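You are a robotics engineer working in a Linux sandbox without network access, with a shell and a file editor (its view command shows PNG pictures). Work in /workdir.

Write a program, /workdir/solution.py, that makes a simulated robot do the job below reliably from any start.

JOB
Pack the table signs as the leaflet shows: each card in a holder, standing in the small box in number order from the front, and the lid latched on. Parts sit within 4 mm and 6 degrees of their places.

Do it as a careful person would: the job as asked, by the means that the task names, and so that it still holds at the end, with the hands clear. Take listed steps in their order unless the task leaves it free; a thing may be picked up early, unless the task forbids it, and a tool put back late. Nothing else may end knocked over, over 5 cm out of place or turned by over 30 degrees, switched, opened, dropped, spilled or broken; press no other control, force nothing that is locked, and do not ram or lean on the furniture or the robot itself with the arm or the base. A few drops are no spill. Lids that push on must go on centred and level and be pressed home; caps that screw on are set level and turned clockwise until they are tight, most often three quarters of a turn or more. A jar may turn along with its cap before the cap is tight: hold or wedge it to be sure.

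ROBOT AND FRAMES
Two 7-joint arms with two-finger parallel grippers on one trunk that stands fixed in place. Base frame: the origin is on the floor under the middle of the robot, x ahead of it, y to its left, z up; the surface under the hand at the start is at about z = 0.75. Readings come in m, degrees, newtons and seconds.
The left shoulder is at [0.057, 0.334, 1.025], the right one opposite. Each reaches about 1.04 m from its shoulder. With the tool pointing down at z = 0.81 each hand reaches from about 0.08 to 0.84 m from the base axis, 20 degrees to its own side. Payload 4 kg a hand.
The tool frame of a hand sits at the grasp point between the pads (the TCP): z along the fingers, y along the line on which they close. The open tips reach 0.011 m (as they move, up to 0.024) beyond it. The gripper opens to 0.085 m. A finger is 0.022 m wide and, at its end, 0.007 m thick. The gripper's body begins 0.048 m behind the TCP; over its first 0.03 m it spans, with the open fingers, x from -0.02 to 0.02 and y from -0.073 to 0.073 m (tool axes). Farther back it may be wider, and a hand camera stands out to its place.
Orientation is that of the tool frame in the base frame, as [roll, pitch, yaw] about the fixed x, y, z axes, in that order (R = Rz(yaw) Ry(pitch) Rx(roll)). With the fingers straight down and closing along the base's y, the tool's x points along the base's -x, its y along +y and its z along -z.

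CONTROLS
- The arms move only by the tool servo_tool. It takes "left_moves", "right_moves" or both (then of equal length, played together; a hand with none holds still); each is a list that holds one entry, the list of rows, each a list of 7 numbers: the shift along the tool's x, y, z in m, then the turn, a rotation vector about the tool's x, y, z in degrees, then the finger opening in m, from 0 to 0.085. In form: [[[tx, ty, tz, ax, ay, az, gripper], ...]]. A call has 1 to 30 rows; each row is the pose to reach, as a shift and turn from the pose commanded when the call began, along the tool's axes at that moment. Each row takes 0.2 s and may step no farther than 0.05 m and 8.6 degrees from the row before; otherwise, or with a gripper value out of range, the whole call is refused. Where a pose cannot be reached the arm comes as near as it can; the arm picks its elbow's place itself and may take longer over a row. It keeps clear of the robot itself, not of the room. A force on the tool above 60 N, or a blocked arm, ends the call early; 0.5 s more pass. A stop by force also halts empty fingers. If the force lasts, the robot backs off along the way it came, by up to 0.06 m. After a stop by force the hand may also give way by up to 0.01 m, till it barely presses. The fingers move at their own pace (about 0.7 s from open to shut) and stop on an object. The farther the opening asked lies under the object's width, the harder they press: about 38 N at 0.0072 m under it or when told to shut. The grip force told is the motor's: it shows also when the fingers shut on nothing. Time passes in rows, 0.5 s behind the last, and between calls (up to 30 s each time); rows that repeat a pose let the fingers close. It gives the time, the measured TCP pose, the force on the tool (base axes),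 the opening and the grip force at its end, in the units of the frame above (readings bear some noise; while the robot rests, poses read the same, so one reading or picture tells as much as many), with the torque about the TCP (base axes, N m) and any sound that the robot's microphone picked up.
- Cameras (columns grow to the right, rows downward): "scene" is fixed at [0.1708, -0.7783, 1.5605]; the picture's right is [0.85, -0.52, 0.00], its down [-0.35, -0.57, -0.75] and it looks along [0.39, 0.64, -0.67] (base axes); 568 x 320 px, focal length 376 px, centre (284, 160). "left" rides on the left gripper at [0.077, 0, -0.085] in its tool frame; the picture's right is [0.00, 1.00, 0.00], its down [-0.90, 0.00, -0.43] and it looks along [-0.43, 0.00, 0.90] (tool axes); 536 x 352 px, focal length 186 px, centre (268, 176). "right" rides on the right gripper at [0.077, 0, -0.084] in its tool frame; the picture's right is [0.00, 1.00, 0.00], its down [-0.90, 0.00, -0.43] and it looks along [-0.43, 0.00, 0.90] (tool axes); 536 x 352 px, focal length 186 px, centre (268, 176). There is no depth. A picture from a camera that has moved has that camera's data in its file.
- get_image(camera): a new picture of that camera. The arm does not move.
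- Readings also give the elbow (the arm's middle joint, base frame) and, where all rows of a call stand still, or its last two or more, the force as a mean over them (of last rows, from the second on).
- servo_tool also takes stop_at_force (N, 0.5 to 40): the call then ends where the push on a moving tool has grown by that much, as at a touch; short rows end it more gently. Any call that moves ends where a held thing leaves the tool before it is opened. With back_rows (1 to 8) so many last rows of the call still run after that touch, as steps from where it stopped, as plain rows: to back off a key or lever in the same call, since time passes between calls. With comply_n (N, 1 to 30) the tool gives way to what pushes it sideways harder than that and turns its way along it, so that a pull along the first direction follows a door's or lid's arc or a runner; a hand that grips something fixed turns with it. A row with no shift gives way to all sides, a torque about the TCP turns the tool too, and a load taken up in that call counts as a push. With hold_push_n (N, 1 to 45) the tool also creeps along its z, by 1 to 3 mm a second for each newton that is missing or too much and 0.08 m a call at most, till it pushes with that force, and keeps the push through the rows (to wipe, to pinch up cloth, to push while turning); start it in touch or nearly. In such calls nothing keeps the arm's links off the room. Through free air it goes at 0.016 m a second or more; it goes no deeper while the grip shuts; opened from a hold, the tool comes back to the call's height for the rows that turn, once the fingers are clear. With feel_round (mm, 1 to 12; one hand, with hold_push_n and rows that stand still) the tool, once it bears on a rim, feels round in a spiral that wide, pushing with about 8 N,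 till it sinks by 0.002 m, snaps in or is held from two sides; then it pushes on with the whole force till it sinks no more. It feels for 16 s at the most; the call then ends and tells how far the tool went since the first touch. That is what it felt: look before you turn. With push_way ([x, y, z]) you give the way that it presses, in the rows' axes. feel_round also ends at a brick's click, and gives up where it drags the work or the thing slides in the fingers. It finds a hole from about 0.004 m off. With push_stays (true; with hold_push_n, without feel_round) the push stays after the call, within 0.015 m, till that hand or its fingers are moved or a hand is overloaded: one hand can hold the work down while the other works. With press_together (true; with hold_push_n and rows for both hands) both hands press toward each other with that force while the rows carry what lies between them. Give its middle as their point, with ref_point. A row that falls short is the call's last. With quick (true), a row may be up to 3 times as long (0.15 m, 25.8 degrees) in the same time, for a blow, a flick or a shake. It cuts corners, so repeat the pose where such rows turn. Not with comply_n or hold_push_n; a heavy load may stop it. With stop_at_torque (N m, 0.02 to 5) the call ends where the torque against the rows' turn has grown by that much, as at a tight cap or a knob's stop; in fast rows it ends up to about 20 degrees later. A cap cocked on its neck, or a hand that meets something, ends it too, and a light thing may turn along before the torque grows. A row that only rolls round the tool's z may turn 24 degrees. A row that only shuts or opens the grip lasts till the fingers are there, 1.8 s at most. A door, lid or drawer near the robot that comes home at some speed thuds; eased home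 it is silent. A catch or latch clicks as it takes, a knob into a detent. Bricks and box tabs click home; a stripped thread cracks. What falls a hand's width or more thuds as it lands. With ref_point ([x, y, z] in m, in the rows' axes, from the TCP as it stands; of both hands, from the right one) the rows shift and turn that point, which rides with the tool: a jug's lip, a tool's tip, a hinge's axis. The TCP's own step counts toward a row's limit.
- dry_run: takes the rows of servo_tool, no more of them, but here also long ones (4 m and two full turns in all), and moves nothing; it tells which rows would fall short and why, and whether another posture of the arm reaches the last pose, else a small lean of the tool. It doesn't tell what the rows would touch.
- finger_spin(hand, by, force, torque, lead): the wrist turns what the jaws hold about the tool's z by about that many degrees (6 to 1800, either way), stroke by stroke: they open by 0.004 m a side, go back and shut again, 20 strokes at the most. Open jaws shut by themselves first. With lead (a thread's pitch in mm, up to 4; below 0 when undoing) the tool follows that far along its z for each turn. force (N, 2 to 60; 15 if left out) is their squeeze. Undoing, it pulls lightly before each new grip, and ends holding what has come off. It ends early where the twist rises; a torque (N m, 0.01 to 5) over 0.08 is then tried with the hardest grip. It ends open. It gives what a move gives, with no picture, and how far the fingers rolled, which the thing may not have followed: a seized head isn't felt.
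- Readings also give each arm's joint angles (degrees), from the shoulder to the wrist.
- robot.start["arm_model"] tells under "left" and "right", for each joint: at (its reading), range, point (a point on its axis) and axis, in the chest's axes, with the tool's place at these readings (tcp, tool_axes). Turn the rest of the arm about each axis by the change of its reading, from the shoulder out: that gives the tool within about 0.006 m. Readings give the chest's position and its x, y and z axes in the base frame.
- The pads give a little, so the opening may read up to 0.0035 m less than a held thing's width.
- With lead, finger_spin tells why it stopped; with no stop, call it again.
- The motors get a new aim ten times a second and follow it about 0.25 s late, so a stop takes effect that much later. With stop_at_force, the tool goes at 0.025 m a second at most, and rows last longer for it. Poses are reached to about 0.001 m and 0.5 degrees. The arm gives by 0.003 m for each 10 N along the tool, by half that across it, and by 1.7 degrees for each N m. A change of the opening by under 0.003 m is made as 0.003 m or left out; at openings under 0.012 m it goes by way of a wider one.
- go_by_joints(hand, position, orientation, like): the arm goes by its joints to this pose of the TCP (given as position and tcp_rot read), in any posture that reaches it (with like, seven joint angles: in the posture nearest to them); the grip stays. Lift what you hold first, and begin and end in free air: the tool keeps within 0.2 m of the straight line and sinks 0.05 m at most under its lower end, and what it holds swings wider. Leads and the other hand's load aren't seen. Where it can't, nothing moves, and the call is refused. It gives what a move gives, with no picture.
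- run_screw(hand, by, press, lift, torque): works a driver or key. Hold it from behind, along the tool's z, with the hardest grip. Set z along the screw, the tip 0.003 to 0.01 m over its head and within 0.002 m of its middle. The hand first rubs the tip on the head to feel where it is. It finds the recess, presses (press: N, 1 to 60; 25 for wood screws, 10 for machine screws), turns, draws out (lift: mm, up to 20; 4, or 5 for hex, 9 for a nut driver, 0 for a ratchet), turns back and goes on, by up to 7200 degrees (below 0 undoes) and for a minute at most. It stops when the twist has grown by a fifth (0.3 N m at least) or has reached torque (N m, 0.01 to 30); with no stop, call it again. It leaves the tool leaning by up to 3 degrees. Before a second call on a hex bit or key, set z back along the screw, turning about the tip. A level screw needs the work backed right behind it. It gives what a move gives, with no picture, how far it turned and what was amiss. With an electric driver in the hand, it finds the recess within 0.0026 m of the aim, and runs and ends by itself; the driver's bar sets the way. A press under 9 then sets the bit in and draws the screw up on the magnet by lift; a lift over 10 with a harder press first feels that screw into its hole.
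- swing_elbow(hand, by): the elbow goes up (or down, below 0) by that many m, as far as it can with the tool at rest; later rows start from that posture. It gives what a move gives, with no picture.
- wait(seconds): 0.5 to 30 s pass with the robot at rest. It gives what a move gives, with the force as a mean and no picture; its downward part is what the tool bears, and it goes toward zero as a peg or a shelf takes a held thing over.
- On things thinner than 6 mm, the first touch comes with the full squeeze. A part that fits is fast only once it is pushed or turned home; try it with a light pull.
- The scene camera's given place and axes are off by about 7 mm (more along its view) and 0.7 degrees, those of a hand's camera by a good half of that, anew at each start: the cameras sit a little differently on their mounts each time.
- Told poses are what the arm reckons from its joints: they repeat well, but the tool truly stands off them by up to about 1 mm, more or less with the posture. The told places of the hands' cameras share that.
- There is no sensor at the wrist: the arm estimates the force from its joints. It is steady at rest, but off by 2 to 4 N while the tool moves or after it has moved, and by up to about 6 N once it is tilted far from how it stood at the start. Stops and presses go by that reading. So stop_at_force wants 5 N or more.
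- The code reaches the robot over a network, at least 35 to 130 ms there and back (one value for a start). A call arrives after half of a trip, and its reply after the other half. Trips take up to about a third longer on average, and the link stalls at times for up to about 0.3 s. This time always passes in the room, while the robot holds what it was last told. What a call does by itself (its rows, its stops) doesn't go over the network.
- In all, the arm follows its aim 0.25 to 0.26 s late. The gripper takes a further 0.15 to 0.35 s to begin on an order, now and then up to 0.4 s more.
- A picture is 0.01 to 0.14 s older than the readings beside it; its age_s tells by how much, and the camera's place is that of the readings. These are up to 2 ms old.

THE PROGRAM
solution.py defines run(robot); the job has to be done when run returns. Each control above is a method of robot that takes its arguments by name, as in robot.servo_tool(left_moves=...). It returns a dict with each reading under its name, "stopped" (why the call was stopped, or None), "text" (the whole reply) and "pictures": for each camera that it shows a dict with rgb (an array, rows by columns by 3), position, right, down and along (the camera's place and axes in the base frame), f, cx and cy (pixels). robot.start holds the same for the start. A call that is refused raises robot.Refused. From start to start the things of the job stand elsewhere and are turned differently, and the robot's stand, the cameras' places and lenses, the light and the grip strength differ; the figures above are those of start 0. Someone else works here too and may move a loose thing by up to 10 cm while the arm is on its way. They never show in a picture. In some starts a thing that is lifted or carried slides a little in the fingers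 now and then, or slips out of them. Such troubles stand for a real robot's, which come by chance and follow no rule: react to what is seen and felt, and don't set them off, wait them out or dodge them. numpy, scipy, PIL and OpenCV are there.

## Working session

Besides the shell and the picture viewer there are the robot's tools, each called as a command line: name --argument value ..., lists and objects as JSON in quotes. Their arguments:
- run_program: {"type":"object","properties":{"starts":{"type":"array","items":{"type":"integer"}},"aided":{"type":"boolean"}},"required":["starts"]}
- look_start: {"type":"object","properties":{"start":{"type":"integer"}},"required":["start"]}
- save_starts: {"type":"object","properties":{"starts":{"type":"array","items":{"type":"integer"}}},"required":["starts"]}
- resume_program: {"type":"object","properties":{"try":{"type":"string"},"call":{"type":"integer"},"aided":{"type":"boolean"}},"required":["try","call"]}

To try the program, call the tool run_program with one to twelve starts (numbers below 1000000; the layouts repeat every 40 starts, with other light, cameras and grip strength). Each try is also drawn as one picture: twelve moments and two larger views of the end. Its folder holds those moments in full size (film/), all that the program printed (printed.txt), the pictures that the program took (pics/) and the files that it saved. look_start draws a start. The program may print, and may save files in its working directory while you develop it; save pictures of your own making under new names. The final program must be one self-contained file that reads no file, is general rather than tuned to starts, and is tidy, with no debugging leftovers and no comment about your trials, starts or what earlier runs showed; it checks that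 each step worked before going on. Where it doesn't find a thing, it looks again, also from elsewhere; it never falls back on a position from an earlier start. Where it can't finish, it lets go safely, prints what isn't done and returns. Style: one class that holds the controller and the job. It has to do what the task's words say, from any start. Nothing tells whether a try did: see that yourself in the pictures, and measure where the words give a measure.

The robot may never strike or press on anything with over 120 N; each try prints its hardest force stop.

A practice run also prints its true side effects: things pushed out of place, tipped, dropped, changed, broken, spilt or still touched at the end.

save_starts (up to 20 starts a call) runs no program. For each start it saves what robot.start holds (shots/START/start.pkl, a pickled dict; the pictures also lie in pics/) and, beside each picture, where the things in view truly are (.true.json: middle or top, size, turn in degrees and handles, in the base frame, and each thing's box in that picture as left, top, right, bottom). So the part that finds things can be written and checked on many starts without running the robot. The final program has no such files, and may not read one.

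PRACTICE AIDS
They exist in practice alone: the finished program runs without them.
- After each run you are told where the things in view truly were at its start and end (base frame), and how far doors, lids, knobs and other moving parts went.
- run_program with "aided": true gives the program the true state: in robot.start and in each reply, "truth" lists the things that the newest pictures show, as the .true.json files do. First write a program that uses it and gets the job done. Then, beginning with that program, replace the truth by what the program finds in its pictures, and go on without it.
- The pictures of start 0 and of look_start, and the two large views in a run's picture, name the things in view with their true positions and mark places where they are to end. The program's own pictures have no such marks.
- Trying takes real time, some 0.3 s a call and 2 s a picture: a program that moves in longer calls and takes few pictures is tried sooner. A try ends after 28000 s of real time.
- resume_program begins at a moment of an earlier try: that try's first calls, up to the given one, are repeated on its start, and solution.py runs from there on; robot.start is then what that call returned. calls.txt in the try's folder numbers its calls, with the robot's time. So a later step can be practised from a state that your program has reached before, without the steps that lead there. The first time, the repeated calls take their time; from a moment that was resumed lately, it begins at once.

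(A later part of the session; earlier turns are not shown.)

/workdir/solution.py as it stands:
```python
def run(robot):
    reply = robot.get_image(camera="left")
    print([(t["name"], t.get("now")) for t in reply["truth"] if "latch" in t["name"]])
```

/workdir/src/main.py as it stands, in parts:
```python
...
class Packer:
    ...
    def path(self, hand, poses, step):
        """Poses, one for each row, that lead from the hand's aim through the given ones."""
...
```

resume_program --try "129_start222" --call 356 --aided true

```text
start 222: the program ran to its end; ended at 658 s after 1 calls; force stops 0; side effects: none; picture: runs/130_start222/film.png
truly, at the start (base frame, m): small clear box middle [0.699, -0.247, 0.797], turned -91.0 degrees; lid with the black handle middle [0.662, -0.536, 0.769], turned 20.0 degrees; acrylic sign holder middle [0.551, 0.027, 0.781], turned -98.0 degrees; red table card middle [0.727, 0.172, 0.791], turned -20.0 degrees; acrylic sign holder middle [0.651, -0.04, 0.781], turned 94.0 degrees; yellow table card middle [0.707, 0.116, 0.791], turned -20.0 degrees; acrylic sign holder middle [0.728, -0.038, 0.781], turned 90.0 degrees; green table card middle [0.737, 0.2, 0.791], turned -20.0 degrees; acrylic sign holder middle [0.884, -0.118, 0.781], turned -95.0 degrees; blue table card middle [0.716, 0.14, 0.791], turned -20.0 degrees; brown kit box left side middle [0.567, 0.563, 0.751], turned to 0.0 degrees (shut 90.0, open 0.0); brown kit box left back ear middle [0.567, 0.686, 0.751], turned to 0.0 degrees (shut 90.0, open 0.0); brown kit box left front ear middle [0.567, 0.441, 0.751], turned to -0.0 degrees (shut 90.0, open 0.0); brown kit box middle [0.69, 0.563, 0.751], turned 0.0 degrees;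 brown kit box left lid wing middle [0.577, 0.808, 0.751], turned to 0.0 degrees (shut 90.0, open 0.0); brown kit box back wall middle [0.69, 0.686, 0.751], turned to -0.0 degrees (shut 90.0, open 0.0)
truly, at the end (base frame, m): small clear box middle [0.698, -0.239, 0.797], turned -91.0 degrees; lid with the black handle middle [0.697, -0.239, 0.85], turned 90.0 degrees; acrylic sign holder middle [0.677, -0.24, 0.785], turned -91.0 degrees; red table card middle [0.637, -0.239, 0.793], turned -91.0 degrees; acrylic sign holder middle [0.759, -0.242, 0.785], turned 89.0 degrees; yellow table card middle [0.677, -0.241, 0.793], turned -91.0 degrees; acrylic sign holder middle [0.637, -0.239, 0.785], turned 89.0 degrees; green table card middle [0.719, -0.242, 0.793], turned -92.0 degrees; acrylic sign holder middle [0.718, -0.241, 0.785], turned -92.0 degrees; blue table card middle [0.759, -0.242, 0.793], turned -91.0 degrees; right latch of the small box middle [0.695, -0.347, 0.84], turned to -0.0 degrees (shut 0.0, open 158.0); left latch of the small box middle [0.7, -0.132, 0.84], turned to -0.0 degrees (shut 0.0, open 158.0); table sign leaflet middle [0.9, -0.441, 0.895], turned -92.0 degrees; card rack middle [0.726, 0.167, 0.76], turned -20.0 degrees; marker pack middle [0.615, 0.285, 0.759], turned -3.0 degrees; brown kit box inner wall middle [0.69, 0.381, 0.751], turned to -0.0 degrees (shut 90.0, open 0.0)
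truly, parts that move: brown kit box left side turns from 90 (shut) to 0 (open) degrees: 0 at the start, 0 to 0 on the way, 0 at the end; brown kit box left back ear turns from 90 (shut) to 0 (open) degrees: 0 at the start, 0 to 0 on the way, 0 at the end; brown kit box left front ear turns from 90 (shut) to 0 (open) degrees: -0 at the start, -0 to -0 on the way, -0 at the end; brown kit box left lid wing turns from 90 (shut) to 0 (open) degrees: 0 at the start, 0 to 0 on the way, 0 at the end; brown kit box back wall turns from 90 (shut) to 0 (open) degrees: -0 at the start, -0 to -0 on the way, -0 at the end; brown kit box front wall turns from 90 (shut) to 0 (open) degrees: -0 at the start, -0 to -0 on the way, -0 at the end; brown kit box wall top turns from 90 (shut) to 0 (open) degrees: -0 at the start, -0 to -0 on the way, -0 at the end; brown kit box inner wall turns from 90 (shut) to 0 (open) degrees: -0 at the start, -0 to -0 on the way, -0 at the end
[('right latch of the small box', -0.0), ('left latch of the small box', -0.0)]
```

```bash
cd /workdir; cp src/main.py solution.py; md5sum solution.py runs/129_start228/solution.py; grep -c "^class " solution.py; awk 'length>120' solution.py | wc -l; grep -n -i "open(\|pickle\|truth\|imwrite\|sleep\|trial\|debug\|TODO" solution.py; grep -n "print(" solution.py; (cd /tmp; python -c "import sys; sys.path.insert(0,'/workdir'); import solution; print('imports ok')")
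```

```text
7f7aa4b56a2b54c87d02f787a71fca5b  solution.py
7f7aa4b56a2b54c87d02f787a71fca5b  runs/129_start228/solution.py
1
0
1281:    def box_open(self):
1133:            print(f"The {colour} card met the edge of its holder.")
1347:                print(f"Trouble: {trouble}.")
1387:        print(f"Not done: {missing}, nor what comes after that." if missing else "The signs are packed and latched in.")
1392:                print(f"Trouble: {trouble}.")
imports ok
```

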